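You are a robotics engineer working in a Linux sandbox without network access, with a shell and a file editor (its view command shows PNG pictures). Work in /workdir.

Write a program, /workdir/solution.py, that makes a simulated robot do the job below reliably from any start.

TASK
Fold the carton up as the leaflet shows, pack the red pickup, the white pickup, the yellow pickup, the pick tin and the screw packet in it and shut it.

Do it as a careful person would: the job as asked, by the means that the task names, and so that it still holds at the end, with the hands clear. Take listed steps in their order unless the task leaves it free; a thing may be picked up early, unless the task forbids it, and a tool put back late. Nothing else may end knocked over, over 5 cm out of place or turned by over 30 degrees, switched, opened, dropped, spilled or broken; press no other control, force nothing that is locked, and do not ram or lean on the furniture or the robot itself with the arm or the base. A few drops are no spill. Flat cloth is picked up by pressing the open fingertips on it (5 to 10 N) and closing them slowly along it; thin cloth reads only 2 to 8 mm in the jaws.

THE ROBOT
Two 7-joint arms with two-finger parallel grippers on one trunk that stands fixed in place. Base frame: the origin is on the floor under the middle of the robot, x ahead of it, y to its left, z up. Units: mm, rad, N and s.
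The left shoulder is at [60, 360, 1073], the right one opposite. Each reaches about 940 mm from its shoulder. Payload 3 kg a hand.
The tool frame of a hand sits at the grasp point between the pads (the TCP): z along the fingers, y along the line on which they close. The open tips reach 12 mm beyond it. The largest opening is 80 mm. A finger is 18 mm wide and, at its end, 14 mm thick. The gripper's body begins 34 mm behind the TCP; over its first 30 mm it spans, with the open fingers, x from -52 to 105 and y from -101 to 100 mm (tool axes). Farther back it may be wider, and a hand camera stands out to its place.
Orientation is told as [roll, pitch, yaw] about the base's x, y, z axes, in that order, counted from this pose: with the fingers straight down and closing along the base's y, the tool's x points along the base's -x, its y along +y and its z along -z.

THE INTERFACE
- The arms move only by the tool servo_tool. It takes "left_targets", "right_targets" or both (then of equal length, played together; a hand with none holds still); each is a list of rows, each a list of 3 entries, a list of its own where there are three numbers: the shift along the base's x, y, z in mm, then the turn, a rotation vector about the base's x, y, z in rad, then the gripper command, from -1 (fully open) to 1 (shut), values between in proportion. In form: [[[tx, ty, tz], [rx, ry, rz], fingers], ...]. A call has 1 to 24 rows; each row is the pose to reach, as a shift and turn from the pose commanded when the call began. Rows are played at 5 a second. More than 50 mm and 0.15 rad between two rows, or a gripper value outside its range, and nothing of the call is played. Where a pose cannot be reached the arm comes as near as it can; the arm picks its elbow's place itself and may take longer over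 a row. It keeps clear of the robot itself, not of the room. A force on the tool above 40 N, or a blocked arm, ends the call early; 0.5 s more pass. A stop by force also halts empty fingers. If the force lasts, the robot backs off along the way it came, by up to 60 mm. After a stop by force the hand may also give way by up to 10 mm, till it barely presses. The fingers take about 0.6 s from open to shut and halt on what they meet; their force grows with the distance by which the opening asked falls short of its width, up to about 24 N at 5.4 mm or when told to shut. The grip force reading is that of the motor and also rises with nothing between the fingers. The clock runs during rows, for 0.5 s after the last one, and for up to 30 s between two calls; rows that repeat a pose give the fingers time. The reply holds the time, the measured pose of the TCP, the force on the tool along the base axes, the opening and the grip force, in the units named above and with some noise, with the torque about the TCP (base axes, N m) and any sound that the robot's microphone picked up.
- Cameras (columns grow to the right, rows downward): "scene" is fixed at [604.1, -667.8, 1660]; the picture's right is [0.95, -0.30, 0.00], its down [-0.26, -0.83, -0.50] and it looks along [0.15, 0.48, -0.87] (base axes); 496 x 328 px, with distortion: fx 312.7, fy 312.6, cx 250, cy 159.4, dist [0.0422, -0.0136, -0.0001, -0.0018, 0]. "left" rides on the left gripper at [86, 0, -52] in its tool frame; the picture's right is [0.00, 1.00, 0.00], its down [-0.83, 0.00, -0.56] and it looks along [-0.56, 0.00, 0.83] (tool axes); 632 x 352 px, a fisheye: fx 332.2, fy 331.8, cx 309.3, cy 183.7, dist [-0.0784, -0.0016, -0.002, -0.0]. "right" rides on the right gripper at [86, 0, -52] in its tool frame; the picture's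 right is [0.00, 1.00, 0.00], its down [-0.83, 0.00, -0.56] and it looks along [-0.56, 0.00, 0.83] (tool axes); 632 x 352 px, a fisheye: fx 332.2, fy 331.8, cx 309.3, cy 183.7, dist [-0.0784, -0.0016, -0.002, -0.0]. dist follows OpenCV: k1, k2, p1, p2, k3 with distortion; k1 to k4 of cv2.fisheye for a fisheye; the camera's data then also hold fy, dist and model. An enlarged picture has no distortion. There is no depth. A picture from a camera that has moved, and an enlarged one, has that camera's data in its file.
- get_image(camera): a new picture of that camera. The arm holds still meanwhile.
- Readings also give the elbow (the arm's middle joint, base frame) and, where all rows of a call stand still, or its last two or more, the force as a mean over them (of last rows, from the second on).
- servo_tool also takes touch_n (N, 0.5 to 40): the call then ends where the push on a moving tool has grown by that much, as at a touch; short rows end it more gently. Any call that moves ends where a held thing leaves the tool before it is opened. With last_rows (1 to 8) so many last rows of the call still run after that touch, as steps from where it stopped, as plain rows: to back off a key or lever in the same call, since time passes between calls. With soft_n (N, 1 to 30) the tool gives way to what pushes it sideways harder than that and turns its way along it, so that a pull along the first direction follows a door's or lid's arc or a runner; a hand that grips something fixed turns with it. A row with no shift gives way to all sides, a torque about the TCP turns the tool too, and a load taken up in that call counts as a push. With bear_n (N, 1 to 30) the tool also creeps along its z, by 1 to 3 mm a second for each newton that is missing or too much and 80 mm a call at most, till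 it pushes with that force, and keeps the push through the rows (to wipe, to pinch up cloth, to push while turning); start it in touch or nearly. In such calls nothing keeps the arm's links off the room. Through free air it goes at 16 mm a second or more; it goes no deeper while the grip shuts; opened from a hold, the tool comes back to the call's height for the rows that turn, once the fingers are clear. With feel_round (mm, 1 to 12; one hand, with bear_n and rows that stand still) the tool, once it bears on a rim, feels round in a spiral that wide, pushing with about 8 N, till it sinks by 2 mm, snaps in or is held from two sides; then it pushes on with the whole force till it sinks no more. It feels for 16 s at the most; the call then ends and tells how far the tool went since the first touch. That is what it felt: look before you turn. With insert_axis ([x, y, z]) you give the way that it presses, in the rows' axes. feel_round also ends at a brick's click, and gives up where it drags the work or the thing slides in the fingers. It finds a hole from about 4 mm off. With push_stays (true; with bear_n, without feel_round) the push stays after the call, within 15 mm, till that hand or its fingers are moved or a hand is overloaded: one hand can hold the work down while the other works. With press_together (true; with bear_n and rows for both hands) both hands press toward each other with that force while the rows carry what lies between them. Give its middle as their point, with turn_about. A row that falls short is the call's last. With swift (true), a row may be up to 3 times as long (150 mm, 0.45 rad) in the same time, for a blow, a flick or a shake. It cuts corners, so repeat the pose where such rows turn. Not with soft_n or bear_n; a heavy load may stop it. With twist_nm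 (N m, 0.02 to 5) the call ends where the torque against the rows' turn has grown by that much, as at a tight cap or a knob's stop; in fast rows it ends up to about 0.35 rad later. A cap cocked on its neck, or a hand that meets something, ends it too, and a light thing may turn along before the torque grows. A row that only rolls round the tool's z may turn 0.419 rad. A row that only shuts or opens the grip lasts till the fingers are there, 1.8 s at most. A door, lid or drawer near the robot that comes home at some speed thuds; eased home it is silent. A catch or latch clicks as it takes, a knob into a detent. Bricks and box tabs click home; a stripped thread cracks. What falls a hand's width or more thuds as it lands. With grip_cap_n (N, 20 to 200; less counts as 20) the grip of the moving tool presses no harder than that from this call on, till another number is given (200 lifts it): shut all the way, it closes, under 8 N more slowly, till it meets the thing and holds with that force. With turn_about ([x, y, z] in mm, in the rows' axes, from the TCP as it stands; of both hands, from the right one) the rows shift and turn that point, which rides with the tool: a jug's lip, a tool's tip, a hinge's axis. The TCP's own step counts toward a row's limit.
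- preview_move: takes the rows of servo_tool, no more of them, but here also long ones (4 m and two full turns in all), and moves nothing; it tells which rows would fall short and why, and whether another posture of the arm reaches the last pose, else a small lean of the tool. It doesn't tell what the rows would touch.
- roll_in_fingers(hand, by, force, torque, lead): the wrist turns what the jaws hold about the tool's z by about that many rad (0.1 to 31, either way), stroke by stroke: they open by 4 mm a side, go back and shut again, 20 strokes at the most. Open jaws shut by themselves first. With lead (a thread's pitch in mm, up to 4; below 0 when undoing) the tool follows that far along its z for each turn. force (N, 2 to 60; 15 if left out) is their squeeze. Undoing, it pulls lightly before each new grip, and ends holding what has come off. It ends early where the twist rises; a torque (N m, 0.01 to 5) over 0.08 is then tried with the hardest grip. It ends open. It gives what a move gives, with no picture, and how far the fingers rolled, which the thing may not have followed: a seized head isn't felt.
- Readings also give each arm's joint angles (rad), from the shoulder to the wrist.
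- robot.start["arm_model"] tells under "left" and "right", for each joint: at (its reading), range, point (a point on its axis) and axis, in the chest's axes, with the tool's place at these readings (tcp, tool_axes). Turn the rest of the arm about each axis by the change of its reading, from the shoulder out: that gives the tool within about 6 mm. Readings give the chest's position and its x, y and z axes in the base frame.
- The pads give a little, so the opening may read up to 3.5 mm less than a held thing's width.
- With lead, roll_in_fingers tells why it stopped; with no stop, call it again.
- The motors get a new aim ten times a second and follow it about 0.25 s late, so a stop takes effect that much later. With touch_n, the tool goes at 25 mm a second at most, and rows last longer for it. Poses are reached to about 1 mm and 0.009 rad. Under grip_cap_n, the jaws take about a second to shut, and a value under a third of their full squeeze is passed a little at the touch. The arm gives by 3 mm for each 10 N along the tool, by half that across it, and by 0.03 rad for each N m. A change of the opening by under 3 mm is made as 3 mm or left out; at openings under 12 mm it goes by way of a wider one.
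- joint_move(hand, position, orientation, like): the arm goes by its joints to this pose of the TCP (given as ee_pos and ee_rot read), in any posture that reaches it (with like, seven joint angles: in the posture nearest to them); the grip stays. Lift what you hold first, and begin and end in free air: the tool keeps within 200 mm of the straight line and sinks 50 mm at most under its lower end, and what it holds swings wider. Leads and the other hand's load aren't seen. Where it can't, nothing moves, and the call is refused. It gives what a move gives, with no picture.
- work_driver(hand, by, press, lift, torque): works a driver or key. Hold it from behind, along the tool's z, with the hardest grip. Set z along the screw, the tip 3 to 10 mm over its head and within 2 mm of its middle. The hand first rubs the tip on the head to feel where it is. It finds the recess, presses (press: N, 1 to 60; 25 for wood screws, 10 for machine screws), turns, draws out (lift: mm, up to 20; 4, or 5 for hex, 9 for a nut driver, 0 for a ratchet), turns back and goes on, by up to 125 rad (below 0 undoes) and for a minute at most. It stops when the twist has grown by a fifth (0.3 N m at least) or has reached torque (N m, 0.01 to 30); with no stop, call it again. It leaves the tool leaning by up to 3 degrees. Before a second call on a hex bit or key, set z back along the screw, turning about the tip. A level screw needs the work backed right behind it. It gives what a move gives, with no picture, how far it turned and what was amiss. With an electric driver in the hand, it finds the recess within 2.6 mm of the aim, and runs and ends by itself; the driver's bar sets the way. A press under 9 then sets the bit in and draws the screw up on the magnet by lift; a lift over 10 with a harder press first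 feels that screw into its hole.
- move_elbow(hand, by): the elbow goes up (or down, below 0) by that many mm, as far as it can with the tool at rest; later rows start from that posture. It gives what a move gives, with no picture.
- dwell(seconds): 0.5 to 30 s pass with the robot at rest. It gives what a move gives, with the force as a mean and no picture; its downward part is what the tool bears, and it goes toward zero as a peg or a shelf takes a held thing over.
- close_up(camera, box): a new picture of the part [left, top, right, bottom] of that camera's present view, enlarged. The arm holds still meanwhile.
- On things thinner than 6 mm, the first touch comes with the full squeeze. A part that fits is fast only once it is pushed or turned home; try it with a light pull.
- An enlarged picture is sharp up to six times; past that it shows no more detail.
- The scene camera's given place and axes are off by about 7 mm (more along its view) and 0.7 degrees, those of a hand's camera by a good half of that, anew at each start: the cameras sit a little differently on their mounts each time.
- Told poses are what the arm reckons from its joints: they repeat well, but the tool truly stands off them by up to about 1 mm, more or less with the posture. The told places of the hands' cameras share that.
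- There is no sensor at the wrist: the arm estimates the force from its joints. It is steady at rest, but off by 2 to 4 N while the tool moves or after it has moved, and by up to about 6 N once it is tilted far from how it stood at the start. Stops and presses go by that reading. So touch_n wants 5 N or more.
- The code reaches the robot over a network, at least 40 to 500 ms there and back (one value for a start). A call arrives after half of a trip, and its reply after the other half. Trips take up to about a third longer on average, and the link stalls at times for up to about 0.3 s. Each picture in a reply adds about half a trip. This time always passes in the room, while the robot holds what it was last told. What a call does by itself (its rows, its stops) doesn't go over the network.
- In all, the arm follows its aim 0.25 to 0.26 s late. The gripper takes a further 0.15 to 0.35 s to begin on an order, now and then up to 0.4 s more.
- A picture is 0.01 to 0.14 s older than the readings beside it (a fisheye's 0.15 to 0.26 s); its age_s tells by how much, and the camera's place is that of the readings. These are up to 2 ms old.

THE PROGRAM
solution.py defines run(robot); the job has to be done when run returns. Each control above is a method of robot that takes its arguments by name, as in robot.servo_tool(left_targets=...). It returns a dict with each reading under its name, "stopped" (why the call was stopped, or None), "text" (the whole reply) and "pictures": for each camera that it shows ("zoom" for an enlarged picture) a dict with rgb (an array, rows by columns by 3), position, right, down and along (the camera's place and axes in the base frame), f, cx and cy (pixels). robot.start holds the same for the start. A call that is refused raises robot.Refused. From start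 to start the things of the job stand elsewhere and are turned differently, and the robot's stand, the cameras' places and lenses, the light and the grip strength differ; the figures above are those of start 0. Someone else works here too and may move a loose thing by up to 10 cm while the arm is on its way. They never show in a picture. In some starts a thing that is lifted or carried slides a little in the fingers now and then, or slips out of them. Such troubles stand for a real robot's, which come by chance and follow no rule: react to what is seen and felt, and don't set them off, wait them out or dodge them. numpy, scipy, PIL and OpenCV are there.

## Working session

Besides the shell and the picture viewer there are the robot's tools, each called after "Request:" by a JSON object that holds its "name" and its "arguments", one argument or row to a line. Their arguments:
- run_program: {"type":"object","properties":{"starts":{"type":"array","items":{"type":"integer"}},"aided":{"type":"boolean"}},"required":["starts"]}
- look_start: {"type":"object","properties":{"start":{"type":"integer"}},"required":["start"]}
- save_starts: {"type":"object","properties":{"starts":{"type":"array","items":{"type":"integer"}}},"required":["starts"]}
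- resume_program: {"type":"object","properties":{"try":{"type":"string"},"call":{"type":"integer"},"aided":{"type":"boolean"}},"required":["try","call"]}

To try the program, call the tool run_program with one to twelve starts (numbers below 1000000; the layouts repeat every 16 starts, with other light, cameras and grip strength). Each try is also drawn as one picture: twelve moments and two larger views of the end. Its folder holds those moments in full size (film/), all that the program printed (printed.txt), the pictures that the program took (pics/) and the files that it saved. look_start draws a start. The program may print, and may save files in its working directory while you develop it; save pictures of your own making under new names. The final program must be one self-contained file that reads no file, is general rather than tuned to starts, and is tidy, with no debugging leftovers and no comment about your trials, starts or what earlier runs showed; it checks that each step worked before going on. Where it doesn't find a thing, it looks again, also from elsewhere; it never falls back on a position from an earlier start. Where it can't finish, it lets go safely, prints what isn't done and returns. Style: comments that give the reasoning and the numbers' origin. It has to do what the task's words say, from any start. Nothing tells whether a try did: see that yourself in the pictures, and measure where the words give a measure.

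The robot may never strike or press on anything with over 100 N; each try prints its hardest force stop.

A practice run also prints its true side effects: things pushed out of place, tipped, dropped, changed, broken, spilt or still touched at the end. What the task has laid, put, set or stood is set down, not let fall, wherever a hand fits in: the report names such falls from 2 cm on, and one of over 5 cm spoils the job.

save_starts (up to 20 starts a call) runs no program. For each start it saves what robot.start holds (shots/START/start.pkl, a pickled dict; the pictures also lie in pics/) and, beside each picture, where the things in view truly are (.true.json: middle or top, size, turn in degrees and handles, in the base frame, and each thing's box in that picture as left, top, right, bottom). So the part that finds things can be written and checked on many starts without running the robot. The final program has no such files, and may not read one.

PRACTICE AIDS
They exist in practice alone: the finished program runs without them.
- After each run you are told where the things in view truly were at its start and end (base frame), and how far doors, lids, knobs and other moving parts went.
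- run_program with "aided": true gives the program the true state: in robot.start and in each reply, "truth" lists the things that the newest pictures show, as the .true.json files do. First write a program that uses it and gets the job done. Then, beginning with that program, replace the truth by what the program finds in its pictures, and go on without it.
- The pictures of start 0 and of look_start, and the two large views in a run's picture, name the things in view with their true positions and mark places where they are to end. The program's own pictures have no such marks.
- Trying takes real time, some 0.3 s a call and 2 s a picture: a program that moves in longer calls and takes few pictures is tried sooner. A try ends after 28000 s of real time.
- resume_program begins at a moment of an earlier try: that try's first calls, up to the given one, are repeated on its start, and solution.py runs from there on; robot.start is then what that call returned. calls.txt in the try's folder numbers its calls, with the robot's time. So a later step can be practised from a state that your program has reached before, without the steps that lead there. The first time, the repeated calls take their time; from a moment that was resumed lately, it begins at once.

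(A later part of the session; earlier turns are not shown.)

```bash
cd /workdir; cat src/f_tray.py
```

```text
CHAIN = 'front', 'top', 'inner'
SPRUNG = {'front': 50, 'top': 54, 'inner': 58}      # as these spring back when the tabs have missed
LATCHED = {'front': 89.5, 'top': 88, 'inner': 92,
           **{(name, s): 90 for name in ('side', 'front ear') for s in (NEAR, FAR)}}


class TrayFolder(Bench):
    """Steps 2 to 6 of the leaflet.

    A crease that is held for some seconds springs back to about 0.66 of its angle less 12 degrees,
    so each panel is bent well past where it is to stand.
    """

    LOOKS = {RIGHT: ((0, -100, 150), (90, 0, -15)), LEFT: ((0, 150, 150), (-90, 0, 5))}

    # Ways to hold the blank down: hand, point, tool angles, opening. Two fingers far apart keep it from turning.
    ON_INNER_WALL = LEFT, (0, 163, CARD), (-90, 0, 13), OPEN
    ON_LID = RIGHT, (0, -158, CARD), (90, 0, -12), OPEN
    ON_BASE = RIGHT, (25, -50, CARD), (90, -10, -9), 0      # leaning, its body fits inside one side and over the other

    def lies_astray(self):
        """Too far in for a finger to get under the front's corner, too far out to be held, or out of its range?"""
        x, y, yaw = self.on_table()
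        y_least, y_most = self.folding_range()
        return not (53 < x - 170 * sin(yaw) < 70 and abs(yaw) < 6 and y_least - 12 < y < y_most + 10)

    def put_back(self):
        """Take the half-folded blank by its far side and slide it back to its place."""
        pinch, goal = (HALF + 2, 0, 36), self.laid_at(OVERHANG_AT, np.mean(self.folding_range()))
        self.park(LEFT)
        self.hands.travel(RIGHT, self.carton.place(*pinch) + UP * 35, self.axes(90), 34, self.height(110))
        self.hands.go(RIGHT, to(self.carton.place(*pinch), mm=12), to(opening=0, wait=0.8),
                      to(goal.place(*pinch), goal.axes @ pointing(90), mm=10, deg=3), to(opening=24, wait=0.6),
                      to(goal.place(*pinch) + UP * 60))
        self.carton = goal

    def look_held(self, hold, scans):
        """Have the blank held down in this way, and look at it with the hand that is free to work."""
        holder, point, angles, opening = hold
        hand = LEFT if holder == RIGHT else RIGHT

        def look():
            sides = [('side', s) for s in (NEAR, FAR) if self.carton['side', s] > 10]
            self.observe(hand, *self.LOOKS[hand], scans, [side for side in sides if side not in scans])

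        if self.pressing.get(holder) != point:
            for busy in list(self.pressing):
                self.lift_off(busy, 100)
            for _ in range(3):      # while nothing holds it, it may be moved
                self.hands.travel(hand, self.carton.place(*self.LOOKS[hand][0]), self.axes(*self.LOOKS[hand][1]),
                                  OPEN, self.height(110))
                self.hands.travel(holder, self.carton.place(*point) + UP * 130, self.axes(*angles), opening,
                                  self.height(110))
                look()
                if self.carton['side', FAR] < 60 or not self.lies_astray():
                    break
                self.put_back()
            # With its elbow out, the right wrist leaves room for the left hand beside it.
            self.hands.set_elbow(RIGHT, 0.7 if hold == self.ON_BASE else 0.1)
            self.press(holder, point, self.axes(*angles), opening, 25)
        look()

    def stands(self, hold, crease, least):
        self.look_held(hold, {crease: (-14, 104)})
        return self.carton[crease] >= least

    # -- step 2: the sides

    def at_side(self, s, y, axes, angle, overlap, push):
        """The TCP that has the fingers against a side's edge at this angle, reaching `overlap` past that edge."""
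        out = s * self.carton.axes[:, 0]
        lean = math.degrees(math.asin(axes[:, 2] @ out))
        tip = (self.carton.place(s * HALF, y, CARD / 2) + 49 * swing(out, UP, angle)
               + CARD / 2 * swing(out, UP, angle - 90) - overlap * swing(out, UP, max(angle, 90 + lean))
               + push * swing(out, UP, max(180, angle + 90)))
        return tip - leading(axes, -out - UP / 2), axes

    def start_far_side(self, attempt):
        """No finger gets under card that lies flat, but pushed against its edge, friction takes it up."""
        axes, push = self.axes(180, 0, -15), (9, 7, 10, 9)[attempt]
        start, _ = self.at_side(FAR, 62, axes, 0, 0, -6)
        self.hands.travel(RIGHT, start + UP * 25, axes, 0, self.height(80))
        rise = [to(*self.at_side(FAR, 62, axes, a, max(0, a - 25) * 0.12, push * min(1, 1.3 - a / 90)), mm=2.5)
                for a in np.linspace(0, 62, 10)[1:]]
        clear = rise[-1][0] + self.carton.axes[:, 0] * 30 + UP * 5
        self.hands.go(RIGHT, to(start + UP * 6, mm=15), to(start - UP * 0.9, mm=1.5),
                      to(*self.at_side(FAR, 62, axes, 0, 0.7, push), mm=2, wait=0.4), *rise,
                      to(clear, mm=6), to(clear + UP * 50))

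    def fold_side(self, s):
        """Bend a side as far as its ears allow (140 degrees), which leaves it standing at about 80."""
        def pose(angle, push):
            if s == FAR:
                return self.at_side(s, 45, self.axes(90, 0, -18), angle, 9, push)
            # The near side hangs over the table's edge, and a finger that leans out wedges under it.
            flat = np.interp(angle, (10, 45), (1, 0))
            return self.at_side(s, 0, self.axes(-90, -16 * flat, 10), angle, 9 + 4 * flat, push + 3 * flat)

        hand, now = RIGHT if s == FAR else LEFT, self.carton['side', s]
        self.hands.travel(hand, *pose(now, -13), 0, self.height(100))
        back = [to(*pose(a, 0), mm=10) for a in np.linspace(156, 76, 6)]
        self.hands.go(hand, *[to(*pose(a, 2), mm=4, deg=3) for a in np.linspace(now, 156, 16)], to(wait=3), *back,
                      to(back[-1][0] + UP * 50 + self.carton.axes[:, 0] * s * 5))
        self.carton['side', s] = 80

    def fold_sides(self):
        def started():
            self.press(LEFT, (-35, 70, CARD), self.axes(-90, -8, 18), 0, 24)
            self.observe(RIGHT, (110, 0, 130), (180, 0, -15), {('side', FAR): (0, 60)})
            return self.carton['side', FAR] > 10

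        self.achieve('lifting the far side', started, self.start_far_side, tries=4)
        for s, hold in ((FAR, self.ON_INNER_WALL), (NEAR, self.ON_LID)):
            self.achieve('folding a side up', lambda: self.stands(hold, ('side', s), 78), lambda _: self.fold_side(s))

    # -- step 3: the ears

    def fold_ear(self, hand, axes, ear):
        """Sweep an ear round its upright crease with the side of the shut fingers."""
        s, end = ear[1], 1 if ear[0] == 'front ear' else -1
        crease = self.carton.place(s * 91, FRONT_EAR if end > 0 else BACK_EAR, 0)
        straight, inward = end * self.carton.axes[:, 1], -s * self.carton.axes[:, 0]
        corners = np.array([axes @ vec(x, y, z) for x in (-HALF_FINGER, HALF_FINGER)
                            for y in (-FINGER, FINGER) for z in (-5, TIP)])

        def tcp(angle, gap=0):
            way = swing(straight, inward, angle + 90)
            share = np.exp(corners @ way / 1.5)         # the corner that touches, changing over smoothly
            touching = share @ corners / share.sum()
            touching += way * ((corners @ way).max() - touching @ way)
            # At first it pushes low, so that the side doesn't tip in. Past square it slides up and toward the
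            # crease. Else the ear's corner would jam on the card under it.
            point = (crease + swing(straight, inward, angle) * np.interp(angle, (40, 90, 140), (45, 33, 38))
                     - way * (gap + CARD / 2) - touching)
            tip = self.height(np.interp(angle, (40, 100, 108, 135), (14, 29, 29, 13)))
            return vec(*point[:2], tip - leading(axes, -UP)[2])

        now = self.carton[ear] - 6
        self.hands.travel(hand, tcp(now, 14), axes, 0, self.height(100))
        most = 140 if end > 0 else 134      # a back ear is pinched square later; more here would bend the side out
        self.hands.go(hand, *[to(tcp(a), mm=7) for a in np.linspace(now, most, 19)], to(wait=3),
                      *[to(tcp(a), mm=10) for a in np.linspace(most, 56, 7)], to(tcp(56) + UP * 55))
        self.carton[ear] = 76

    def fold_ears(self):
        def sweep(hand, ear):
            if hand == RIGHT:
                self.fold_ear(hand, self.axes(90), ear)
            elif ear[1] == NEAR:
                self.fold_ear(hand, self.axes(-90, 0, 10), ear)
            else:       # turned so that its body passes the right hand, and leaning along the ear to reach it
                self.fold_ear(hand, self.axes(135, 2, 24), ear)

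        for hand, hold, name, sides in ((LEFT, self.ON_LID, 'front ear', (FAR, NEAR)),
                                        (RIGHT, self.ON_INNER_WALL, 'back ear', (NEAR, FAR))):
            for ear in [(name, s) for s in sides]:
                self.achieve('folding an ear in', lambda: self.stands(hold, ear, 62), lambda _: sweep(hand, ear))

    def stand_sides(self):
        """A crease stays anywhere in a band of some 12 degrees; the ears' sweeps leave the sides at its low end."""
        self.look_held(self.ON_INNER_WALL, {('side', s): (56, 100) for s in (NEAR, FAR)})
        for s, y, axes in ((NEAR, -30, self.axes(90, 4, -6)), (FAR, 0, self.axes(90, 0, -18))):
            clear = self.at_side(s, y, axes, self.carton['side', s], 12, -10)
            self.hands.travel(RIGHT, *clear, 0, self.height(100))
            self.hands.go(RIGHT, to(*self.at_side(s, y, axes, 90, 12, 2), mm=3, wait=1), to(*clear, mm=5))
            self.carton['side', s] = 82

    # -- steps 4 to 6: the front wall, its top and the inner wall

    def start_front(self):
        """Hook the leaning fingers under the corner that hangs over the table's edge and raise the three panels."""
        axes = self.axes(-90, -40, 0)
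        x, _, yaw = self.on_table()
        tip_x = min(-69, (170 * sin(yaw) - x) / cos(yaw) - 6)       # 6 mm short of the table
        if tip_x < -78:
            raise Trouble('the front wall no longer hangs over the edge')
        rise = (tip_x + 82) / math.tan(math.radians(40))            # from the tip up to where the card's edge rests

        def tcp(angle, radius, x=tip_x, below=0):
            return (self.carton.place(x, HALF + radius * cos(angle), radius * sin(angle) - rise - below)
                    - axes @ vec(-HALF_FINGER, FINGER, TIP))

        self.hands.travel(LEFT, tcp(0, 84, -112, 9), axes, 0, self.height(100))
        self.hands.go(LEFT, to(tcp(0, 84, below=9), mm=8), to(tcp(0, 84), mm=3),
                      *[to(tcp(a, 84 - a / 12), mm=5) for a in np.linspace(0, 68, 9)[1:]], to(wait=2),
                      *[to(tcp(a, 84), mm=10) for a in (55, 40, 25, 14)], to(tcp(14, 84, -112), mm=10),
                      to(tcp(14, 84, -112) + UP * 70))
        self.carton.update(front=26, top=8, inner=3)

    def inner_finger(self, y, z, axes, opening=40, x=-35, corner=(0, FINGER / 2)):
        """The left hand with the tip of the finger that goes inside the tray at this point."""
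        return self.carton.place(x, y, z) - axes @ vec(corner[0], -opening / 2 - corner[1], TIP), axes, opening

    def lay_top_over(self):
        """One finger raises the wall and lays its top over; then the hand turns, so that the other is outside."""
        def under_end(*angles):
            a, b, c = np.cumsum(angles)
            return (vec(0, HALF + 9, 0.5) + WALL * swing(EY, UP, a) + 6 * swing(EY, UP, b) + 49 * swing(EY, UP, c)
                    + CARD / 2 * swing(EY, UP, c - 90) - 10 * swing(EY, UP, max(c, 90)))[1:]

        finger, axes = self.inner_finger, self.axes(-90, -11, 10)
        now = [self.carton[name] for name in CHAIN]
        stages = [now] + [k for k in ((35, 22, 8), (49, 30, 10), (60, 30, 10), (70, 30, 8), (80, 28, 8), (87, 28, 8))
                          if sum(k) > sum(now) + 5]
        y, z = under_end(*now)
        self.hands.travel(LEFT, *finger(y + 10, z, axes), self.height(130))
        self.hands.go(LEFT, *[to(*finger(*under_end(*k), axes), mm=5) for k in stages])
        self.report('curl')
        # Pressed close to its creases, the wall's top bears on the ears and so draws the sides upright.
        self.hands.go(LEFT, *[to(*finger(y, z, axes), mm=4) for y, z in ((67, 77), (66, 66), (66, 57), (66, 49))])
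        self.report(49)
        self.carton.update(SPRUNG, inner=5)
        pivot = dict(x=-42, corner=(HALF_FINGER, FINGER))
        self.hands.go(LEFT, to(*finger(60, 50, axes, **pivot), mm=4), to(*finger(43, 52, axes, **pivot), mm=4))
        self.lift_off(RIGHT, 20)
        self.hands.go(RIGHT, to(self.carton.place(20, -120, 150)))
        self.hands.go(LEFT, *[to(*finger(43, 52, self.axes(-90 * t, -8 - 3 * t, 10 * t * t), **pivot), mm=8, deg=6)
                              for t in np.linspace(1, 0, 10)])
        self.report('pivot')

    def catch_curl(self):
        """A roll that has sprung open is taken between the fingers again, from along the wall, and stood up."""
        def pose(angle, height):
            outside = vec(0, HALF, CARD / 2) + height * swing(EY, UP, angle) + 8 * swing(EY, UP, angle - 90)
            axes = self.axes(0, -5, min(90 - angle, 25))
            return self.carton.place(*(outside - EX * 33)) - axes @ vec(0, 22, TIP), axes, 44

        now = self.carton['front']
        self.hands.travel(LEFT, *pose(now - 4, 90), self.height(130))
        self.hands.go(LEFT, to(*pose(now - 4, 42), mm=6))
        self.report('caught')
        self.hands.go(LEFT, *[to(*pose(a, 42), mm=3, deg=3) for a in np.linspace(now, 96, 7)])
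        self.lift_off(RIGHT, 100)

    def tuck_inner(self):
        """Plough the inner wall down, pinch it to the front wall and press its tabs into their slots."""
        axes, clicks = self.axes(0, -5, 0), self.hands.clicks
        for y, z, opening, wait in ((49, 43, 40, 0), (49, 35, 40, 2), (51, 28, 33, 0), (55, 22, 28, 0)):
            self.hands.go(LEFT, to(*self.inner_finger(y, z, axes, opening, x=-33), mm=3, wait=wait))
            self.report(z)
        self.hands.go(LEFT, to(*self.inner_finger(55, 14, axes, 28, x=-33), mm=3))
        self.carton.update(LATCHED)
        tcp, _, _ = self.inner_finger(72, 11, axes, 9, x=-33)
        for _ in range(3):
            self.hands.go(LEFT, to(tcp, axes, 0, mm=3, wait=0.8))
            self.report('shut')
            for rock in (-7, 5, -7):        # rocking walks the tabs over the base; three layers of card are 9 mm
                if self.hands.width(LEFT) > 11:
                    self.hands.go(LEFT, to(axes=turn(self.carton.axes[:, 0] * rock) @ axes, deg=1.7),
                                  to(axes=axes, deg=1.7))
                    self.report(f'rock {rock}')
            # The palm has to press the wall's top while the pinch keeps the tabs over their slots. The pads would
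            # bear the whole push by friction, so the hand is swayed, which lets them slip down.
            for depth, lean in ((9, -5), (12, -13), (15, 3), (17, -5)):
                self.hands.go(LEFT, to(tcp - UP * depth, self.axes(0, lean, 0), mm=2, deg=2))
                self.report(f'press {depth}')
            # Once the tabs are in the slots' mouths the pinch is eased, and the whole push sends them home.
            self.hands.go(LEFT, to(tcp - UP * 10, opening=13, mm=4, wait=0.4), to(tcp - UP * 21, mm=2, wait=1))
            self.report('press more')
            if self.hands.clicks > clicks:
                break
        self.hands.go(LEFT, to(tcp, mm=4), to(opening=40, wait=0.4), to(tcp + UP * 70, mm=25))

    def fold_front(self):
        def rolled():
            return self.carton['top'] > 40

        def latched():
            if not rolled():
                self.look_held(self.ON_BASE, dict.fromkeys(CHAIN, (0, 100)))
                return False
            self.observe(LEFT, *self.LOOKS[LEFT], {'front': (30, 94)})
            return self.carton['front'] > 70

        def go_on(_):
            if rolled():
                self.carton.update(SPRUNG, front=self.carton['front'])
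                self.look_held(self.ON_LID, {'front': (30, 70)})
                self.catch_curl()
            elif self.carton['front'] > 12:
                self.lay_top_over()
            else:
                return self.start_front()
            self.tuck_inner()

        self.achieve('rolling the front wall over', latched, go_on, tries=6)
        self.carton.update(LATCHED)
        # The tabs click at half their depth. A fingertip, lower on the inside, sends the inner wall all the way down.
        self.press(LEFT, (0, 74, WALL + CARD), self.axes(-90, 0, -6), 0, 28)
        self.hands.go(LEFT, to(wait=2))
        self.report('seat')
        self.lift_off(LEFT)
```

```bash
cd /workdir; cat src/g_lid.py src/i_shut.py src/j_job.py
```

```text
def along(angle):
    """The way out along the back wall, lid or flap at this elevation, in the carton frame."""
    return vec(0, -cos(angle), sin(angle))


class LidFolder(TrayFolder):
    """Steps 7 and 8 of the leaflet. The left hand holds the tray by its front wall, and the right one folds."""

    # High on the wall, so that the hand's body clears the things beyond it when the tray is tilted.
    PINCH, PINCH_AXES = (0, 83.5, 44), pointing(0, -8)

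    def on_lid(self, back, lid, s, x=0, inside=0):
        """The point s along the lid and so far off its middle plane, with the back wall and the lid at these angles."""
        return self.carton.place(*(vec(x, -HALF, CARD / 2) + WALL * along(back) + s * along(back + lid)
                                   + inside * along(back + lid + 90)))

    def holds_tray(self):
        return self.hands.opening[LEFT] == 0 and 3 < self.hands.width(LEFT) < 13      # three layers of card

    def tray_place(self, yaw=0, inset=98):
        """Wholly on the table, and as near to the things as there is room for at this turn."""
        return self.laid_at(inset, min(self.room - 105 - HALF * abs(sin(yaw)), -130), yaw)

    def slide_tray(self, goal):
        self.hands.go(LEFT, to(goal.place(*self.PINCH), goal.axes @ self.PINCH_AXES, mm=15, deg=3))
        self.carton = goal

    def take_tray(self):
        if self.holds_tray():
            return
        self.hands.set_elbow(RIGHT, 0.1)
        self.observe(LEFT, *self.LOOKS[LEFT], {'back': (0, 60)})
        tcp = self.carton.place(*self.PINCH)
        self.hands.travel(LEFT, tcp + UP * 35, self.carton.axes @ self.PINCH_AXES, 34, self.height(110))
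        self.hands.go(LEFT, to(tcp, mm=12), to(opening=0, wait=0.8))
        if not self.holds_tray():
            raise Trouble('the front wall is not in the fingers')
        self.slide_tray(self.tray_place())

    def leave_tray_at(self, goal):
        self.take_tray()
        self.slide_tray(goal)
        self.hands.go(LEFT, to(opening=30, wait=0.6), to(self.hands.tcp[LEFT] + UP * 60, mm=15))

    def lid_part_stands(self, crease, least, yaw=0, x=0, lowest=-2):
        """Look down on the lid from above x, with the tray turned so that the mat shows behind the part."""
        self.take_tray()
        self.slide_tray(self.tray_place(yaw))
        self.observe(RIGHT, (x, -190, 270), (90, 0, 20), {'back': (-2, 60)} | {crease: (lowest, 104)}, over=220)
        return self.carton[crease] > least

    # -- step 7: the back wall

    def pinch_ear(self, s):
        """Squeeze a back ear against its side. One that stood short of square would jam the back wall."""
        axes = self.axes(90, 0, -18)
        crease = self.carton.place(s * HALF, BACK_EAR, 22)
        straight, inward = -self.carton.axes[:, 1], -s * self.carton.axes[:, 0]

        def pose(angle, gap=0):
            touch = 36 * swing(straight, inward, angle) + (CARD / 2 + gap) * swing(straight, inward, angle - 90)
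            inner = touch @ inward - np.interp(angle, (80, 100), (FINGER, 0))       # the inner finger's pad
            outer = -CARD / 2 - np.interp(angle, (100, 125), (12, 0))
            tip = crease + straight * (touch @ straight + 8) + inward * (inner + outer) / 2
            return tip - axes[:, 2] * TIP, axes, inner - outer

        now = min(self.carton['back ear', s] - 10, 68)
        tcp, _, opening = pose(now, 6)
        self.hands.travel(RIGHT, tcp - axes[:, 2] * 45, axes, opening, self.height(120))
        self.hands.go(RIGHT, to(tcp, mm=15), *[to(*pose(a), mm=6) for a in np.linspace(now, 125, 9)],
                      *[to(*pose(a), mm=4) for a in np.linspace(125, 162, 5)[1:]], to(wait=3),
                      *[to(*pose(a), mm=8) for a in np.linspace(162, 80, 7)[1:]], to(pose(80)[0] - axes[:, 2] * 60))
        self.carton['back ear', s] = 93

    def raise_back(self, _):
        """Tilt the tray, so that a finger gets under the flap's end; then swing the back wall up by it."""
        axes = self.axes(90, 0, -45)
        tip = axes @ vec(-HALF_FINGER, 0, TIP)
        edge, across = self.carton.place(0, HALF + CARD / 2, 0), self.carton.axes[:, 0]
        held, held_axes = self.hands.tcp[LEFT], self.hands.axes[LEFT]

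        def tilted(angle):
            tilt = turn(-across * angle)
            return to(edge + tilt @ (held - edge), tilt @ held_axes, deg=2.3)

        def under(back, lid, s=183):
            return to(self.on_lid(back, lid, s, 20, -CARD / 2) - tip, mm=12)

        self.hands.travel(RIGHT, self.carton.place(20, -370, 50) - tip, axes, 0, self.height(150))
        self.hands.go(LEFT, *[tilted(a) for a in (5, 10, 15, 20)])
        self.report('tilt', RIGHT, ('back', 'lid', 'flap'))
        self.hands.go(RIGHT, to(self.carton.place(20, -305, 70) - tip, mm=20),
                      to(self.carton.place(20, -296, 98) - tip, mm=10))
        self.report('under', RIGHT, ('back', 'lid', 'flap'))
        self.hands.together({LEFT: [tilted(a) for a in (15, 10, 5, 0)],
                             RIGHT: [to(self.hands.tcp[RIGHT] + (under(24, 3)[0] - self.hands.tcp[RIGHT]) * k / 4)
                                     for k in (1, 2, 3, 4)]})
        self.report('level', RIGHT, ('back', 'lid', 'flap'))
        self.hands.go(RIGHT, *[under(a, 3 + a / 9) for a in np.linspace(32, 88, 8)], to(wait=3))
        self.report('up', RIGHT, ('back', 'lid', 'flap'))
        self.hands.go(RIGHT, *[under(a, 3) for a in np.linspace(88, 26, 8)], to(under(26, 3)[0] - axes[:, 2] * 60))
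        self.carton['back'] = 36

    def fold_back(self):
        def square(ear):
            self.take_tray()
            self.observe(RIGHT, *self.LOOKS[RIGHT], {ear: (56, 110)})
            return self.carton[ear] > 88

        for s in (NEAR, FAR):
            self.achieve('squaring a back ear', lambda: square(('back ear', s)), lambda _: self.pinch_ear(s))
        self.achieve('raising the back wall', lambda: self.lid_part_stands('back', 22), self.raise_back)

    # -- step 8: the wings and the flap

    def twist_wing(self, s):
        """Take a wing by its corner, from the lid's free end, and turn it up as far as the hand's body lets it."""
        back, lid = self.carton['back'], self.carton['lid']
        ahead, inside = (self.carton.axes @ along(back + lid + a) for a in (0, 90))

        def pose(angle):
            out = swing(s * self.carton.axes[:, 0], inside, angle)
            z, x = -swing(ahead, out, 25), -s * swing(out, -ahead, 25)
            return self.on_lid(back, lid, 135, s * 82) + 33 * out, np.array([x, np.cross(z, x), z]).T

        now = self.carton['wing', s]
        tcp, axes = pose(now)
        self.hands.travel(RIGHT, tcp - axes[:, 2] * 55, axes, 50, self.height(240))
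        self.hands.go(RIGHT, to(tcp, mm=15), to(opening=0, wait=0.8))
        self.report('grip', RIGHT, ('back', 'lid', ('wing', s)))
        self.hands.go(RIGHT, *[to(*pose(a), deg=6) for a in np.linspace(now, 110, 11)[1:]], to(wait=2))
        self.report('turned', RIGHT, ('back', 'lid', ('wing', s)))
        tcp, axes = pose(58)
        self.hands.go(RIGHT, *[to(*pose(a), deg=6) for a in np.linspace(110, 58, 6)[1:]], to(opening=24, wait=0.6),
                      to(tcp - axes[:, 2] * 60, mm=20))
        self.carton['wing', s] = 58

    def press_wing(self, s):
        """One finger pins the lid to the table, and the hand turns about it till the other has laid the wing over."""
        span = OPEN + FINGER        # from the outer edge of the one fingertip to the inner edge of the other

        def pose(angle, back=0, lid=0, push=0, gap=0):
            reach = np.interp(angle, (60, 100, 150, 170), (31, 32, 34, 42))
            x = 82 + reach * cos(angle) + CARD / 2 * sin(angle) + gap + np.interp(angle, (50, 108), (9, 0)) - 25
            z = reach * sin(angle) - CARD / 2 * cos(angle) - CARD / 2 + push * 0.1
            y = unit(vec(s * x, math.sqrt(max(span ** 2 - x ** 2 - z ** 2, 20 ** 2)), z)) * -s
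            level = unit(np.cross(UP, y))
            x_axis = swing(level, np.cross(y, level), 6)
            axes = self.carton.axes @ turn(-EX * (back + lid)) @ np.array([x_axis, y, np.cross(x_axis, y)]).T
            pin = self.on_lid(back, lid, 154, s * 25, CARD / 2 - push * GIVE)
            return pin - axes @ vec(-HALF_FINGER, s * (OPEN / 2 + FINGER), TIP), axes

        now, back, lid = max(self.carton['wing', s], 52), self.carton['back'], self.carton['lid']
        tcp, axes = pose(now, back, lid, gap=4)
        self.hands.travel(RIGHT, tcp - axes[:, 2] * 50, axes, OPEN, self.height(240))
        self.hands.go(RIGHT, *[to(*pose(now, back * k, lid * k, gap=4), mm=12) for k in np.linspace(1, 0.05, 7)],
                      to(*pose(now, push=16, gap=4), mm=2))
        self.report('pinned', RIGHT, ('back', 'lid', ('wing', s)))
        self.hands.go(RIGHT, *[to(*pose(a, push=16), mm=4, deg=3) for a in np.linspace(now, 170, 14)])
        self.report(170, RIGHT, ('back', 'lid', ('wing', s)))
        self.hands.go(RIGHT, to(wait=3), *[to(*pose(a, push=16), deg=5) for a in np.linspace(170, 80, 8)],
                      *[to(*pose(80, a), mm=12) for a in np.linspace(0, 12, 3)])
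        self.hands.go(RIGHT, to(self.hands.tcp[RIGHT] - self.hands.axes[RIGHT][:, 2] * 55))
        self.carton.update({('wing', s): 96, 'back': 2})

    def bend_flap(self, _):
        """Take the flap and bend it. It is left short of square, so that it rubs in the box and holds the lid shut."""
        def pose(back, lid, flap):
            tcp = self.on_lid(back, lid, LID, 25) + self.carton.axes @ along(back + lid + flap) * 34
            return tcp, self.axes(0, 0, back + lid + flap - 90)

        now = vec(*(self.carton[name] for name in ('back', 'lid', 'flap')))
        tcp, axes = pose(*now)
        self.hands.travel(RIGHT, tcp - axes[:, 2] * 55, axes, 50, self.height(240))
        self.hands.go(RIGHT, to(tcp, mm=15), to(opening=0, wait=0.8))
        self.report('grip', RIGHT, ('back', 'lid', 'flap'))
        # The lid comes down a little meanwhile, or the wrist would lean into the left hand.
        bent, rest = vec(24, 0, 104), vec(36, 0, 56)
        self.hands.go(RIGHT, *[to(*pose(*k), mm=12) for k in np.linspace(now, bent, 13)], to(wait=3))
        self.report('bent', RIGHT, ('back', 'lid', 'flap'))
        tcp, axes = pose(*rest)
        self.hands.go(RIGHT, *[to(*pose(*k), mm=12) for k in np.linspace(bent, rest, 9)], to(opening=24, wait=0.6),
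                      to(tcp - axes[:, 2] * 50, mm=20))
        self.carton.update(back=34, flap=56)

    def start_wings(self):
        for s, yaw in ((FAR, -22), (NEAR, 20)):     # turned, the far wing comes within reach
            self.achieve('starting a wing', lambda: self.lid_part_stands(('wing', s), 48, yaw, 50 * s),
                         lambda _: self.twist_wing(s))

    def fold_wings(self):
        for s, yaw in ((NEAR, 20), (FAR, 0)):
            self.achieve('folding a wing in', lambda: self.lid_part_stands(('wing', s), 89, yaw, -20 * s, 40),
                         lambda _: self.press_wing(s))

    def fold_flap(self):
        self.achieve('raising the back wall again', lambda: self.lid_part_stands('back', 22), self.raise_back)
        self.achieve('bending the flap', lambda: self.lid_part_stands('flap', 45), self.bend_flap)


class Closer(Packer):
    """The last steps of the leaflet: the lid comes over, its wings go inside the sides and its flap inside the front.

    `gape` is how far the lid still stands off level.
    """

    FORK = 76           # the right hand's opening; it never changes in touch with the lid, which would walk the box

    def against_lid(self, back, lid, s, x, yaw, lean):
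        """The right hand with the tip of one finger on the lid's outer face."""
        axes, inside = self.axes(yaw, 0, lean), self.carton.axes @ along(back + lid + 90)
        corners = np.array([axes @ vec(i, self.FORK / 2 + j, TIP) for i in (-HALF_FINGER, HALF_FINGER)
                            for j in (0, FINGER)])
        touching = corners.mean(0) + inside * ((corners @ inside).max() - corners.mean(0) @ inside)
        return self.on_lid(back, lid, s, x, -CARD / 2) - touching, axes, self.FORK

    def astride(self, gape, gap=1.5):
        """The right hand with one finger on the lid, and one as a stop behind the back wall, `gap` from it.

        The first keeps to one spot of the lid, since it would drag the box along sooner than slide.
        """
        spot = self.on_lid(90, 90 - gape, 70, 0, -CARD / 2)
        span = self.in_tray(spot)[1] + HALF + CARD / 2 + gap
        axes = self.axes(0, 0, -math.degrees(math.acos(span / self.FORK)))
        return spot - axes @ vec(0, self.FORK / 2, TIP), axes, self.FORK

    def against_flap(self, gape, flap, r, push):
        """The left hand with its fingertips on the flap's outer face, r from its crease."""
        axes, way = self.axes(-90, 0, 20), 180 - gape + flap
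        from_crease = r * along(way) - CARD / 2 * along(way + 90) - EY * push
        tip = self.on_lid(88, 92 - gape, LID) + self.carton.axes @ from_crease
        return tip - axes @ vec(-HALF_FINGER, 0, TIP), axes, OPEN

    def gape(self):
        return 180 - self.carton['back'] - self.carton['lid']

    def steady_box(self):
        """The left hand bears on the front wall's outer edge, so that the box neither slides nor tips."""
        axes = self.axes(-90, 0, 28)
        tcp = self.carton.place(0, HALF, WALL + CARD) - axes[:, 2] * TIP
        self.hands.travel(LEFT, tcp + UP * 12, axes, OPEN, self.height(110))
        if not self.hands.go(LEFT, to(tcp - UP * 12, mm=1.5), touch_n=6):
            raise Trouble('the front wall was not felt')
        self.hands.go(LEFT, to(self.hands.tcp[LEFT] - UP * 5, mm=2))
        self.report('steady', LEFT, K)

    def bring_lid_over(self):
        """Both fingers raise the lid near its end. Then the hand turns about one, till the other is behind the wall."""
        back, lid = self.carton['back'] - 4, self.carton['lid']
        tcp, axes, _ = self.against_lid(back, lid, 142, -45, 90, -48)
        self.hands.travel(RIGHT, tcp - axes[:, 2] * 50, axes, self.FORK, self.height(260))
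        self.hands.go(RIGHT, to(tcp, mm=15), *[to(*self.against_lid(*k, 142, -45, 90, -48), mm=12)
                                               for k in np.linspace((back, lid), (88, 22), 7)])
        self.report('raised', RIGHT, K)
        self.hands.go(RIGHT, *[to(*self.against_lid(88, 22 + 4 * t, 142, -45 * (1 - t), 90 * (1 - t), -48), mm=12)
                               for t in np.linspace(0, 1, 7)],
                      *[to(*self.against_lid(89, 26 + 14 * t, 142 - 72 * t, 0, 0, -48 - 3 * t), mm=8)
                        for t in np.linspace(0, 1, 5)], to(*self.astride(47), mm=2.5, deg=2.3))

    def bring_lid_over_again(self):
        """A lid that has been down is creased and no longer raises the back wall, so the lower finger does that."""
        tcp, axes, _ = self.astride(47)
        behind = self.carton.axes @ vec(0, -100, -14)
        self.hands.travel(RIGHT, tcp + behind, axes, self.FORK, self.height(260))
        self.hands.go(RIGHT, to(tcp + self.carton.axes @ vec(0, -14, -14), mm=6), to(tcp, mm=3))

    def tuck_flap(self):
        """With the lid low, the left hand bends the flap past square, and follows it down behind the front wall."""
        self.hands.go(RIGHT, *[to(*self.astride(gape), mm=3, deg=2.3) for gape in (40, 34, 28, 22)])
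        self.report('22', RIGHT, K)
        self.hands.travel(LEFT, *self.against_flap(22, 56, 32, -20), self.height(90))
        self.hands.go(LEFT, *[to(*self.against_flap(22, flap, 32, push), mm=3)
                              for flap, push in ((56, 0), (72, 2), (88, 4), (103, 6))])
        self.report('bent', LEFT, K)
        stages = (17, 101, 33), (13, 98, 24), (10, 92, 17)
        self.hands.together({RIGHT: [to(*self.astride(gape - 1.5), mm=2, deg=1.7) for gape, *_ in stages],
                             LEFT: [to(*self.against_flap(*k, 6), mm=2) for k in stages]})
        self.report('in', RIGHT, K)
        tcp = self.hands.tcp[LEFT]
        self.hands.go(LEFT, to(tcp + self.carton.axes @ vec(0, 25, 4), mm=3),
                      to(tcp + self.carton.axes @ vec(0, 75, 24)))
        self.report('left off', RIGHT, K)

    def close_lid(self, _):
        gape = self.gape()
        if gape > 50:
            self.steady_box()
            if self.carton['lid'] < 20:
                self.bring_lid_over()
            else:
                self.bring_lid_over_again()
            self.report('47', RIGHT, K)
            self.lift_off(LEFT, 8)
            self.hands.go(LEFT, to(self.carton.place(0, 150, 90), self.axes(-90, 0, 20)))
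        else:       # it has stuck part way
            tcp, axes, _ = self.astride(gape + 6, 3)
            self.hands.travel(RIGHT, tcp - axes[:, 2] * 40, axes, self.FORK, self.height(200))
            self.hands.go(RIGHT, to(tcp, mm=5))
        if gape > 11:       # under that, the flap's end is below the wall's top
            self.tuck_flap()
        self.hands.go(RIGHT, *[to(*self.astride(*k), mm=2, deg=1.7) for k in ((4, 1.5), (0, 2), (-2.5, 3))], to(wait=1))
        self.report('home', RIGHT, K)
        tcp = self.hands.tcp[RIGHT]
        self.hands.go(RIGHT, to(tcp + self.carton.axes @ vec(0, -5, 10), mm=2),
                      to(tcp + self.carton.axes @ vec(0, -15, 70), mm=10))
        self.report('off', RIGHT, K)

    def is_shut(self):
        """Seen from the side, a lid that stands off shows against the mat. It may have sprung back to any angle."""
        self.park(LEFT)
        view = self.view_from(RIGHT, self.carton.place(-70, -20, 260), self.axes(0), over=260)
        fits = []
        for back, lid in ((88, 92), (70, 62), (52, 49), (35, 0)):       # from shut to wide open
            expected = self.carton.changed({'back': back, 'lid': lid})
            moved, _ = search_carton(view, expected, np.arange(-30, 31, 3), 120)
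            fits += [self.interpret([view], carton, {'lid': (-4, 96)}, ['back']) for carton in (expected, moved)]
        carton, share = max(fits, key=lambda fit: fit[1])
        if share < 0.5:
            raise Trouble('the carton does not look as it should')
        self.carton = carton
        self.peek(view, share)  # DEV
        return self.gape() < 3.5 and share > 0.7        # a shut box shows nearly all of its plain outline

    def shut(self):
        self.achieve('shutting the lid', self.is_shut, self.close_lid)
        self.park(RIGHT)
K = ('back', 'lid', 'flap', ('wing', NEAR), ('wing', FAR))  # DEV


# ---------------------------------------------------------------- the whole job

def take_step(job, step):
    """Each step begins by looking at how things stand, so one that has failed can be taken again."""
    try:
        step()
    except Trouble as trouble:
        print(f'Taking a step again after trouble with {trouble}.')
        job.let_go()
        step()


def give_up(job):
    job.let_go()
    for hand in (LEFT, RIGHT):
        with contextlib.suppress(Blocked):
            job.park(hand)


def run(robot):
    job = Closer(robot)
    stages = {'laying out the blank': (job.survey, job.lay_blank, job.calibrate_left),
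              'the sides and their ears': (job.fold_sides, job.fold_ears, job.stand_sides),
              'the front wall': (job.fold_front,),
              'the back wall': (job.fold_back,),
              "the lid's wings and flap": (job.start_wings, job.fold_wings, job.fold_flap),
              'packing': (job.pack,),
              'shutting the lid': (job.shut,)}
    for done, steps in enumerate(stages.values()):
        try:
            for step in steps:
                take_step(job, step)
        except Exception as trouble:        # whatever it is, the hands must not be left pressing or holding
            give_up(job)
            print(f'Gave up: {trouble}. Not done: {"; ".join(list(stages)[done:])}.')
            return
    print('The carton is folded, packed and shut.')
```

```bash
cd /workdir; cat src/h_pack.py; cat src/x_try.py
```

```text
# ---------------------------------------------------------------- the things to pack

THING_HEIGHT = 16.5
BOARD = 9.0                     # the board that they lie on is this thick
MAT_TINT = (-0.05, -0.035)      # as it reads when white things read white


class Outline:
    """A thing as seen from above: a rectangle, or a disc if it is as long as it is wide."""

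    def __init__(self, length, width):
        self.length, self.width, self.round = length, width, length == width

    def outside(self, offsets, yaw):
        """How far these offsets from its middle lie outside it when it is turned by yaw, and whether past an end."""
        x, y, _ = np.moveaxis(abs(offsets @ turn(UP * yaw)), -1, 0)
        past_end, past_side = x - self.length / 2, y - self.width / 2
        return np.hypot(x, y) - self.width / 2 if self.round else np.maximum(past_end, past_side), past_end > past_side

    def patterns(self, patch, yaw):
        """Weights that average a top view over its top, and over a rim round that."""
        beyond, at_end = self.outside(patch, yaw)
        rim = (beyond > 3) & (beyond < 12)
        # The ends weigh as much as the sides, so that a long strip such as the table's border doesn't match.
        top, ends, sides = (np.float32(part / part.sum()) for part in (beyond < 0, rim & at_end, rim & ~at_end))
        return top, (ends + sides) / 2


class Thing(Outline):
    """Its hues (None: white), the size of its top, and where and at which yaw of the hand it is set in the tray."""

    def __init__(self, name, hues, length, width, slot, yaw=-90):
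        super().__init__(length, width)
        self.name, self.hues, self.slot, self.yaw = name, hues, slot, yaw
        self.on_its_side = Outline(length + 4, THING_HEIGHT + 5)       # some of its other faces show as well


# The slots leave a finger's room beside each thing, and keep clear of the back ears, the wings and the flap.
# The tin's is the farthest from the left shoulder, so there the hand is turned to be able to lean toward that.
THINGS = [Thing('red pickup', (-14, 17), 70, 17.5, (-45, 28)),
          Thing('white pickup', None, 70, 17.5, (-5, 28)),
          Thing('yellow pickup', (32, 72), 70, 17.5, (35, 28)),
          Thing('pick tin', (162, 198), 47, 47, (25, -46), yaw=-50),
          Thing('screw packet', (244, 295), 52, 36, (-40, -42))]


def find_thing(view, thing, outlines, middle, reach):
    """Look for a thing up to `reach` round this point, at its height. Returns its place and turn, or None."""
    step, half = 1.5, 51
    patch = table_grid((-half, half + 1), (-half, half + 1), 0, step)
    grid = table_grid((-reach - half, reach + half), (-reach - half, reach + half), 0, step) + middle
    pixels = view.project(grid)
    seen = sample(view.valid, pixels) > 0.99
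    if not seen.any():
        return None
    tint = np.clip(sample(view.tint, pixels) + MAT_TINT, -0.9, 0.9)
    balanced = np.insert((1 + tint) / (1 - tint), 1, 1, -1) * (sample(view.rgb[..., 1], pixels) * seen)[..., None]
    hue, saturation, _ = cv2.split(cv2.cvtColor(np.float32(balanced), cv2.COLOR_RGB2HSV))
    pale = (saturation < 0.22) & (balanced.min(2) > 1.3 * np.median(balanced.min(2)[seen]))     # print, poles, glare
    if thing.hues is None:
        colours = [pale]
    else:       # yellow differs from card only in being stronger, so it is also looked for at a higher saturation
        fits = (hue - thing.hues[0]) % 360 < thing.hues[1] - thing.hues[0]
        colours = [fits & (saturation > least) for least in (0.17, 0.45)]
    best, found = 0.6, None
    for outline, yaw in [(o, yaw) for o in outlines for yaw in ([-90] if o.round else range(-180, 0, 3))]:
        top, rim = outline.patterns(patch, yaw)
        for colour in colours:
            scores = (cv2.matchTemplate(np.float32(colour | pale), top - 1.5 * rim, cv2.TM_CCORR)
                      * np.minimum(cv2.matchTemplate(np.float32(colour), top, cv2.TM_CCORR) / 0.3, 1))
            _, score, _, (column, row) = cv2.minMaxLoc(cv2.GaussianBlur(scores, (0, 0), 1))
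            if score > best:
                best, found = score, (grid[row + len(patch) // 2, column + len(patch) // 2], yaw)
    global LAST; LAST = best  # DEV
    return found


class Packer(LidFolder):
    """Step 9 of the leaflet. The left hand packs, and the right one keeps its camera on the tray."""

    GRIP_AT = 4.5           # the fingertips stay this far over a thing's foot, so that the palm clears the walls
    LEEWAY = 8              # between a thing and each open finger; the looks are good to 3 mm

    def __init__(self, robot):
        super().__init__(robot)
        self.seen_at = {}       # thing -> its place and turn
        self.slipped = set()
        self.let_in = set()     # the things that left the fingers over the tray
        self.to_redo = {}       # a thing that fell -> how many more goes it gets at being set down properly

    def find(self, view, thing, middle, reach):
        return find_thing(view, thing, [thing] + [thing.on_its_side] * (thing in self.slipped), middle, reach)

    def look_for(self, things):
        """Look over the table from above, part by part, till these things are found."""
        for thing in things:
            self.seen_at.pop(thing, None)
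        for x, y in ((190, 170), (190, 20), (100, -110), (190, 320), (300, 170), (80, 120)):
            over = within_reach(self.front.place(x, y, 230), 715)       # it is less this high up, and leaning out
            view = self.view_from(LEFT, over, self.front.axes @ pointing(-90, 0, -15))
            for thing in things:
                found = thing not in self.seen_at and self.find(view, thing, self.front.place(x, y - 40, 20), 230)
                if found:
                    self.seen_at[thing] = found
            if all(thing in self.seen_at for thing in things):
                return

    def sight(self, thing):
        """Look at a thing from right above. It may have been moved since it was last seen, or have slipped."""
        for _ in range(4):
            if thing not in self.seen_at:
                self.look_for([thing])
            if thing not in self.seen_at:
                break
            place, yaw = self.seen_at.pop(thing)
            view = self.view_from(LEFT, within_reach(place, UPRIGHT_REACH) + UP * 80, pointing(yaw), over=90)
            found = self.find(view, thing, place, 90)
            if found:
                self.seen_at[thing] = found
                if np.linalg.norm(found[0] - place) < 25 and abs(wrap(found[1] - yaw, 180)) < 30:
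                    return True
        return False

    def in_tray(self, place):
        return (place - self.carton.place(0, 0, 0)) @ self.carton.axes

    def is_in_tray(self, place):
        return abs(self.in_tray(place)[:2]).max() < HALF

    def off_limits(self, thing, margin=0):
        """How far a thing lies outside the room that the wings (|x| over 76) and the flap (y over 73) leave free."""
        place, yaw = self.seen_at[thing]
        extent = abs(turn(UP * (yaw - self.carton['yaw']) * (not thing.round))) @ vec(thing.length, thing.width, 0) / 2
        middle = self.in_tray(place) * (1, 1, 0)
        self.note(thing, middle, margin)  # DEV
        return middle - np.clip(middle, vec(-76, -88, -99) + extent + margin, vec(76, 73, 99) - extent - margin)

    # -- where the tray stands

    def packing_place(self):
        """If the table stands far off, the tray is left to overhang it a little, so that the slots are in reach."""
        return self.tray_place(inset=np.clip(630 - self.front['x'], 72, 98))

    def tray_stands_at(self, goal):
        """The right camera sees the tray only to about 8 mm from here, so it just checks what the left hand knows."""
        def is_near(other):
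            return (np.linalg.norm(self.in_tray(other.place(0, 0, 0))) < 13
                    and abs(wrap(self.carton['yaw'] - other['yaw'])) < 4)

        known = self.carton
        self.observe(RIGHT, (0, -260, 250), (90, 0, 0), {'back': (10, 60)}, over=250)
        if not is_near(known):
            return False
        self.carton = known
        return is_near(goal)

    def stand_tray_at(self, goal):
        self.achieve('standing the tray in its place', lambda: self.tray_stands_at(goal),
                     lambda _: self.leave_tray_at(goal))

    # -- moving the things

    def feel_down(self, slow_from):
        """Lower the left hand till it touches, gently from that height of its tips on. Returns their height."""
        (x, y, _), tips = self.hands.tcp[LEFT], leading(self.hands.axes[LEFT], -UP)[2]
        legs = [to(vec(x, y, self.height(z) - tips), mm=mm) for z, mm in ((slow_from, 5), (-6, 2))
                if self.height(z) - tips < self.hands.tcp[LEFT][2]]
        self.hands.go(LEFT, *legs, touch_n=7)
        return self.hands.tcp[LEFT][2] + tips - self.height(0)

    def drag(self, thing, shift, aside=0):
        """Slide a thing with the shut fingertips on its top; they have more friction on it than it has below."""
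        place, yaw = self.seen_at[thing]
        spot = place + aside
        if self.is_in_tray(place):      # the fingers keep off the walls
            spot = self.carton.place(*np.clip(self.in_tray(spot), -62, 62))
        x, y, _ = spot - SHOULDER[LEFT]
        axes = pointing(math.degrees(math.atan2(y, x)) - 180, *lean_to_reach(spot))
        above = vec(*spot[:2], self.height(WALL + 8)) - leading(axes, -UP)
        self.hands.travel(LEFT, above, axes, 0, self.height(90))
        self.feel_down(BOARD + THING_HEIGHT + 6)
        tcp, shift = self.hands.tcp[LEFT] - UP * 5 * GIVE, shift * (1, 1, 0)
        self.hands.go(LEFT, to(tcp, mm=2), to(tcp + shift, mm=5))
        self.report(f'dragged {shift.round()}', LEFT, ())
        self.lift_off(LEFT, 70)
        self.seen_at[thing] = place + shift, yaw

    def way_clear(self, thing):
        """The shortest shift that gives both fingers room beside a thing, which may have landed close to another."""
        place, yaw = self.seen_at[thing]
        view, side = self.view(LEFT), -1 if self.is_in_tray(place) else 1
        others = [(other, self.find(view, other, place, 110)) for other in THINGS if other is not thing]
        lengthwise, across = swing(EX, EY, yaw), swing(EY, -EX, yaw)
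        fingers = place + np.outer((-1, 1), across) * (thing.width / 2 + self.LEEWAY + FINGER / 2)
        rim = place + np.array([lengthwise * cos(angle) * thing.length / 2 + across * sin(angle) * thing.width / 2
                                for angle in range(0, 360, 30)])

        def gap(points):        # the walls take up from 79 to 88 mm off the tray's middle
            gaps = [other.outside(points - found[0], found[1])[0] for other, found in others if found]
            return np.min(gaps + [side * (abs(self.in_tray(points)[:, :2]).max(1) - 83.5) - 4.5])

        def merit(shift):       # 10 mm round a finger's middle are enough; nor should it run into anything
            return min(gap(fingers + shift), 10) + 2 * min(gap(rim + shift / 2), gap(rim + shift), 0)

        shifts = [swing(EX, EY, angle) * length for length in (15, 30, 45, 60) for angle in range(0, 360, 30)]
        return max([np.zeros(3)] + [shift for shift in shifts if reach_of(place + shift) < UPRIGHT_REACH], key=merit)

    def holds(self, thing):
        return THING_HEIGHT - 5 < self.hands.width(LEFT) < thing.width + 5

    def release(self):
        self.loaded.clear()
        self.hands.go(LEFT, to(opening=self.hands.width(LEFT) + 9, wait=0.8),
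                      to(self.hands.tcp[LEFT] + UP * 20, mm=8), to(self.hands.tcp[LEFT] + UP * 70, mm=25))

    def lower_into_tray(self, thing, axes):
        """Carry what the hand holds to its slot and down, till it rests on the base or on another thing."""
        # It stays just clear of the other things as long as it can, so that it wouldn't fall far.
        # Over the wall it has 24 mm to spare, in case it has slid or tilted in the fingers.
        lifted, high = self.hands.tcp[LEFT] + UP * 26, WALL + CARD + 24 + self.GRIP_AT + TIP
        before_wall = to(self.carton.place(0, 150, lifted[2] - self.height(0)), axes, mm=25)
        self.hands.go(LEFT, to(lifted, mm=8), *([before_wall] if self.in_tray(lifted)[1] > 150 else []))
        for share in (1, 0.8, 0.6):     # if it lands on an ear or a wall, try nearer to the middle
            if not self.holds(thing):
                break
            slot = self.carton.place(*vec(*thing.slot) * share, high)
            self.hands.go(LEFT, to(vec(*self.hands.tcp[LEFT][:2], slot[2]), mm=25), to(slot, axes, mm=25))
            tips = self.feel_down(CARD + self.GRIP_AT + 12) if self.holds(thing) else np.inf
            if tips < CARD + THING_HEIGHT + self.GRIP_AT + 6:
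                self.seen_at[thing] = vec(*slot[:2], self.height(20)), wrap(self.carton['yaw'], 180) - 90
                return
        raise Trouble('it found no room in the tray' if self.holds(thing) else 'it slipped out of the fingers')

    def carry_in(self, thing):
        # It is taken with the lean that its slot needs, so that it stays level all the way.
        place, yaw = self.seen_at[thing]
        upright = pointing(0, *lean_to_reach(self.carton.place(*thing.slot, 0)) @ turn(UP * thing.yaw)[:2, :2])
        axes = turn(UP * yaw) @ upright
        self.hands.travel(LEFT, vec(*place[:2], self.height(WALL + 8 + TIP)), axes, thing.width + 2 * self.LEEWAY,
                          self.height(90))
        self.feel_down(BOARD + 8)
        taken = self.hands.tcp[LEFT] + UP * self.GRIP_AT
        self.hands.go(LEFT, to(taken, mm=3), to(opening=0, wait=1))
        if not self.holds(thing):
            raise Trouble('it is not in the fingers')
        self.loaded.add(LEFT)
        self.hands.lost_at = None
        try:
            if not self.tray_stands_at(self.packing_place()):
                raise Trouble('the tray has been moved')
            self.lower_into_tray(thing, self.carton.axes @ turn(UP * thing.yaw) @ upright)
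            self.to_redo[thing] = 0
        except Trouble:
            if self.holds(thing):       # it goes back to where it was taken
                self.hands.travel(LEFT, taken + UP * 8, axes, 0, self.height(WALL + 45))
                self.feel_down(BOARD + 8)
            else:
                self.slipped.add(thing)
                self.to_redo[thing] = 4
                del self.seen_at[thing]
            raise
        finally:
            if self.is_in_tray(self.hands.tcp[LEFT] if self.hands.lost_at is None else self.hands.lost_at):
                self.let_in.add(thing)
            self.release()

    def fetch(self, thing, attempt):
        """One go at a thing: carry it to its slot, or first slide it to where the fingers can take it."""
        place, _ = self.seen_at[thing]
        self.to_redo[thing] = max(self.to_redo.get(thing, 0) - 1, 0)
        if self.is_in_tray(place) and self.off_limits(thing).any():
            return self.drag(thing, self.carton.axes @ -self.off_limits(thing, margin=12))
        if reach_of(place) > UPRIGHT_REACH + 5:
            nearer = within_reach(place, UPRIGHT_REACH - 12) - place
            return self.drag(thing, nearer, unit(nearer) * (thing.width / 2 - 12))      # nearer its edge it might tip
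        shift = self.way_clear(thing) if attempt % 2 else np.zeros(3)
        if shift.any():
            self.drag(thing, shift)
        else:
            self.carry_in(thing)

    def pack(self):
        def is_packed(thing):
            self.stand_tray_at(self.packing_place())
            if self.sight(thing):
                return not self.off_limits(thing).any() and not self.to_redo.get(thing)
            if thing not in self.let_in:
                raise Trouble('it was not found')
            print(f'The {thing.name} went into the tray and is nowhere else, but cannot be made out in there.')
            return True

        def pack_one(thing):
            self.achieve(f'packing the {thing.name}', lambda: is_packed(thing), lambda n: self.fetch(thing, n), tries=9)

        def turn_of(thing):
            """Those nearest to the tray go first, and what has to be drawn nearer waits till its way is clear."""
            if thing not in self.seen_at:
                return np.inf, 0
            place, _ = self.seen_at[thing]
            return max(reach_of(place), UPRIGHT_REACH - 7), np.linalg.norm(self.in_tray(place))

        self.leave_tray_at(self.packing_place())
        self.stand_tray_at(self.packing_place())
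        self.look_for(THINGS)
        order = sorted(THINGS, key=turn_of)
        for thing in order:
            with contextlib.suppress(Trouble):      # it gets another turn when the others are out of its way
                pack_one(thing)
        for thing in order:                         # this round also finds what a later one has knocked aside
            pack_one(thing)
        self.stand_tray_at(self.tray_place())


class Try(Closer):
    def peek(self, v, share):
        t = true_carton(self.spy); c = self.carton
        pickle.dump(dict(pic=v.picture, mount=v.mount, mat=self.mat[RIGHT], prior=dict(self.carton), true=t and dict(t)), open(f'peek_{self.spy.n}.pkl', 'wb'))
        self.report(f'peek{self.spy.n} q{share:.2f} back {c["back"]:.0f} lid {c["lid"]:.0f} /', RIGHT, K)

    def pack2(self):
        self.dropped = set(); self.pack()

    def lower_into_tray(self, thing, axes):
        if not hasattr(self, 'dropped') or thing.name in self.dropped: return super().lower_into_tray(thing, axes)
        self.dropped.add(thing.name); H = self.hands; T = self.spy.truth
        up = H.tcp[LEFT] + UP * 26; high = self.height(93)
        H.go(LEFT, to(up, mm=8))
        def at(name, d, yaw=0):
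            t = T[name]; a = wrap(t['yaw'], 180) % 180
            return [to(vec(*(vec(*t['centre']) + turn(UP * a) @ vec(*d, 0))[:2], up[2]), pointing(a - 180 + yaw))]
        def tray(x, y, yaw, z): return [to(vec(*up[:2], high)), to(vec(*self.carton.place(x, y, 0)[:2], high), self.axes(yaw)), to(self.carton.place(x, y, z))]
        legs = {'screw packet': lambda: at('yellow pickup', (10, 12)), 'yellow pickup': lambda: at('white pickup', (0, 24)),
                'pick tin': lambda: tray(56, 48, -50, 93), 'white pickup': lambda: tray(0, 108, 0, 75), 'red pickup': lambda: tray(-20, 62, -90, 93)}[thing.name]()
        H.go(LEFT, *legs, to(opening=70, wait=0.8)); print('  DROP', thing.name)
        raise Trouble('test drop')

    def shut2(self):
        self.skip = 1; self.shut()

    def tuck_flap(self):
        if getattr(self, 'skip', 0): self.skip = 0; self.hands.go(RIGHT, *[to(*self.astride(g), mm=3, deg=2.3) for g in (40, 34, 28, 22, 16, 10)]); return
        super().tuck_flap()
```

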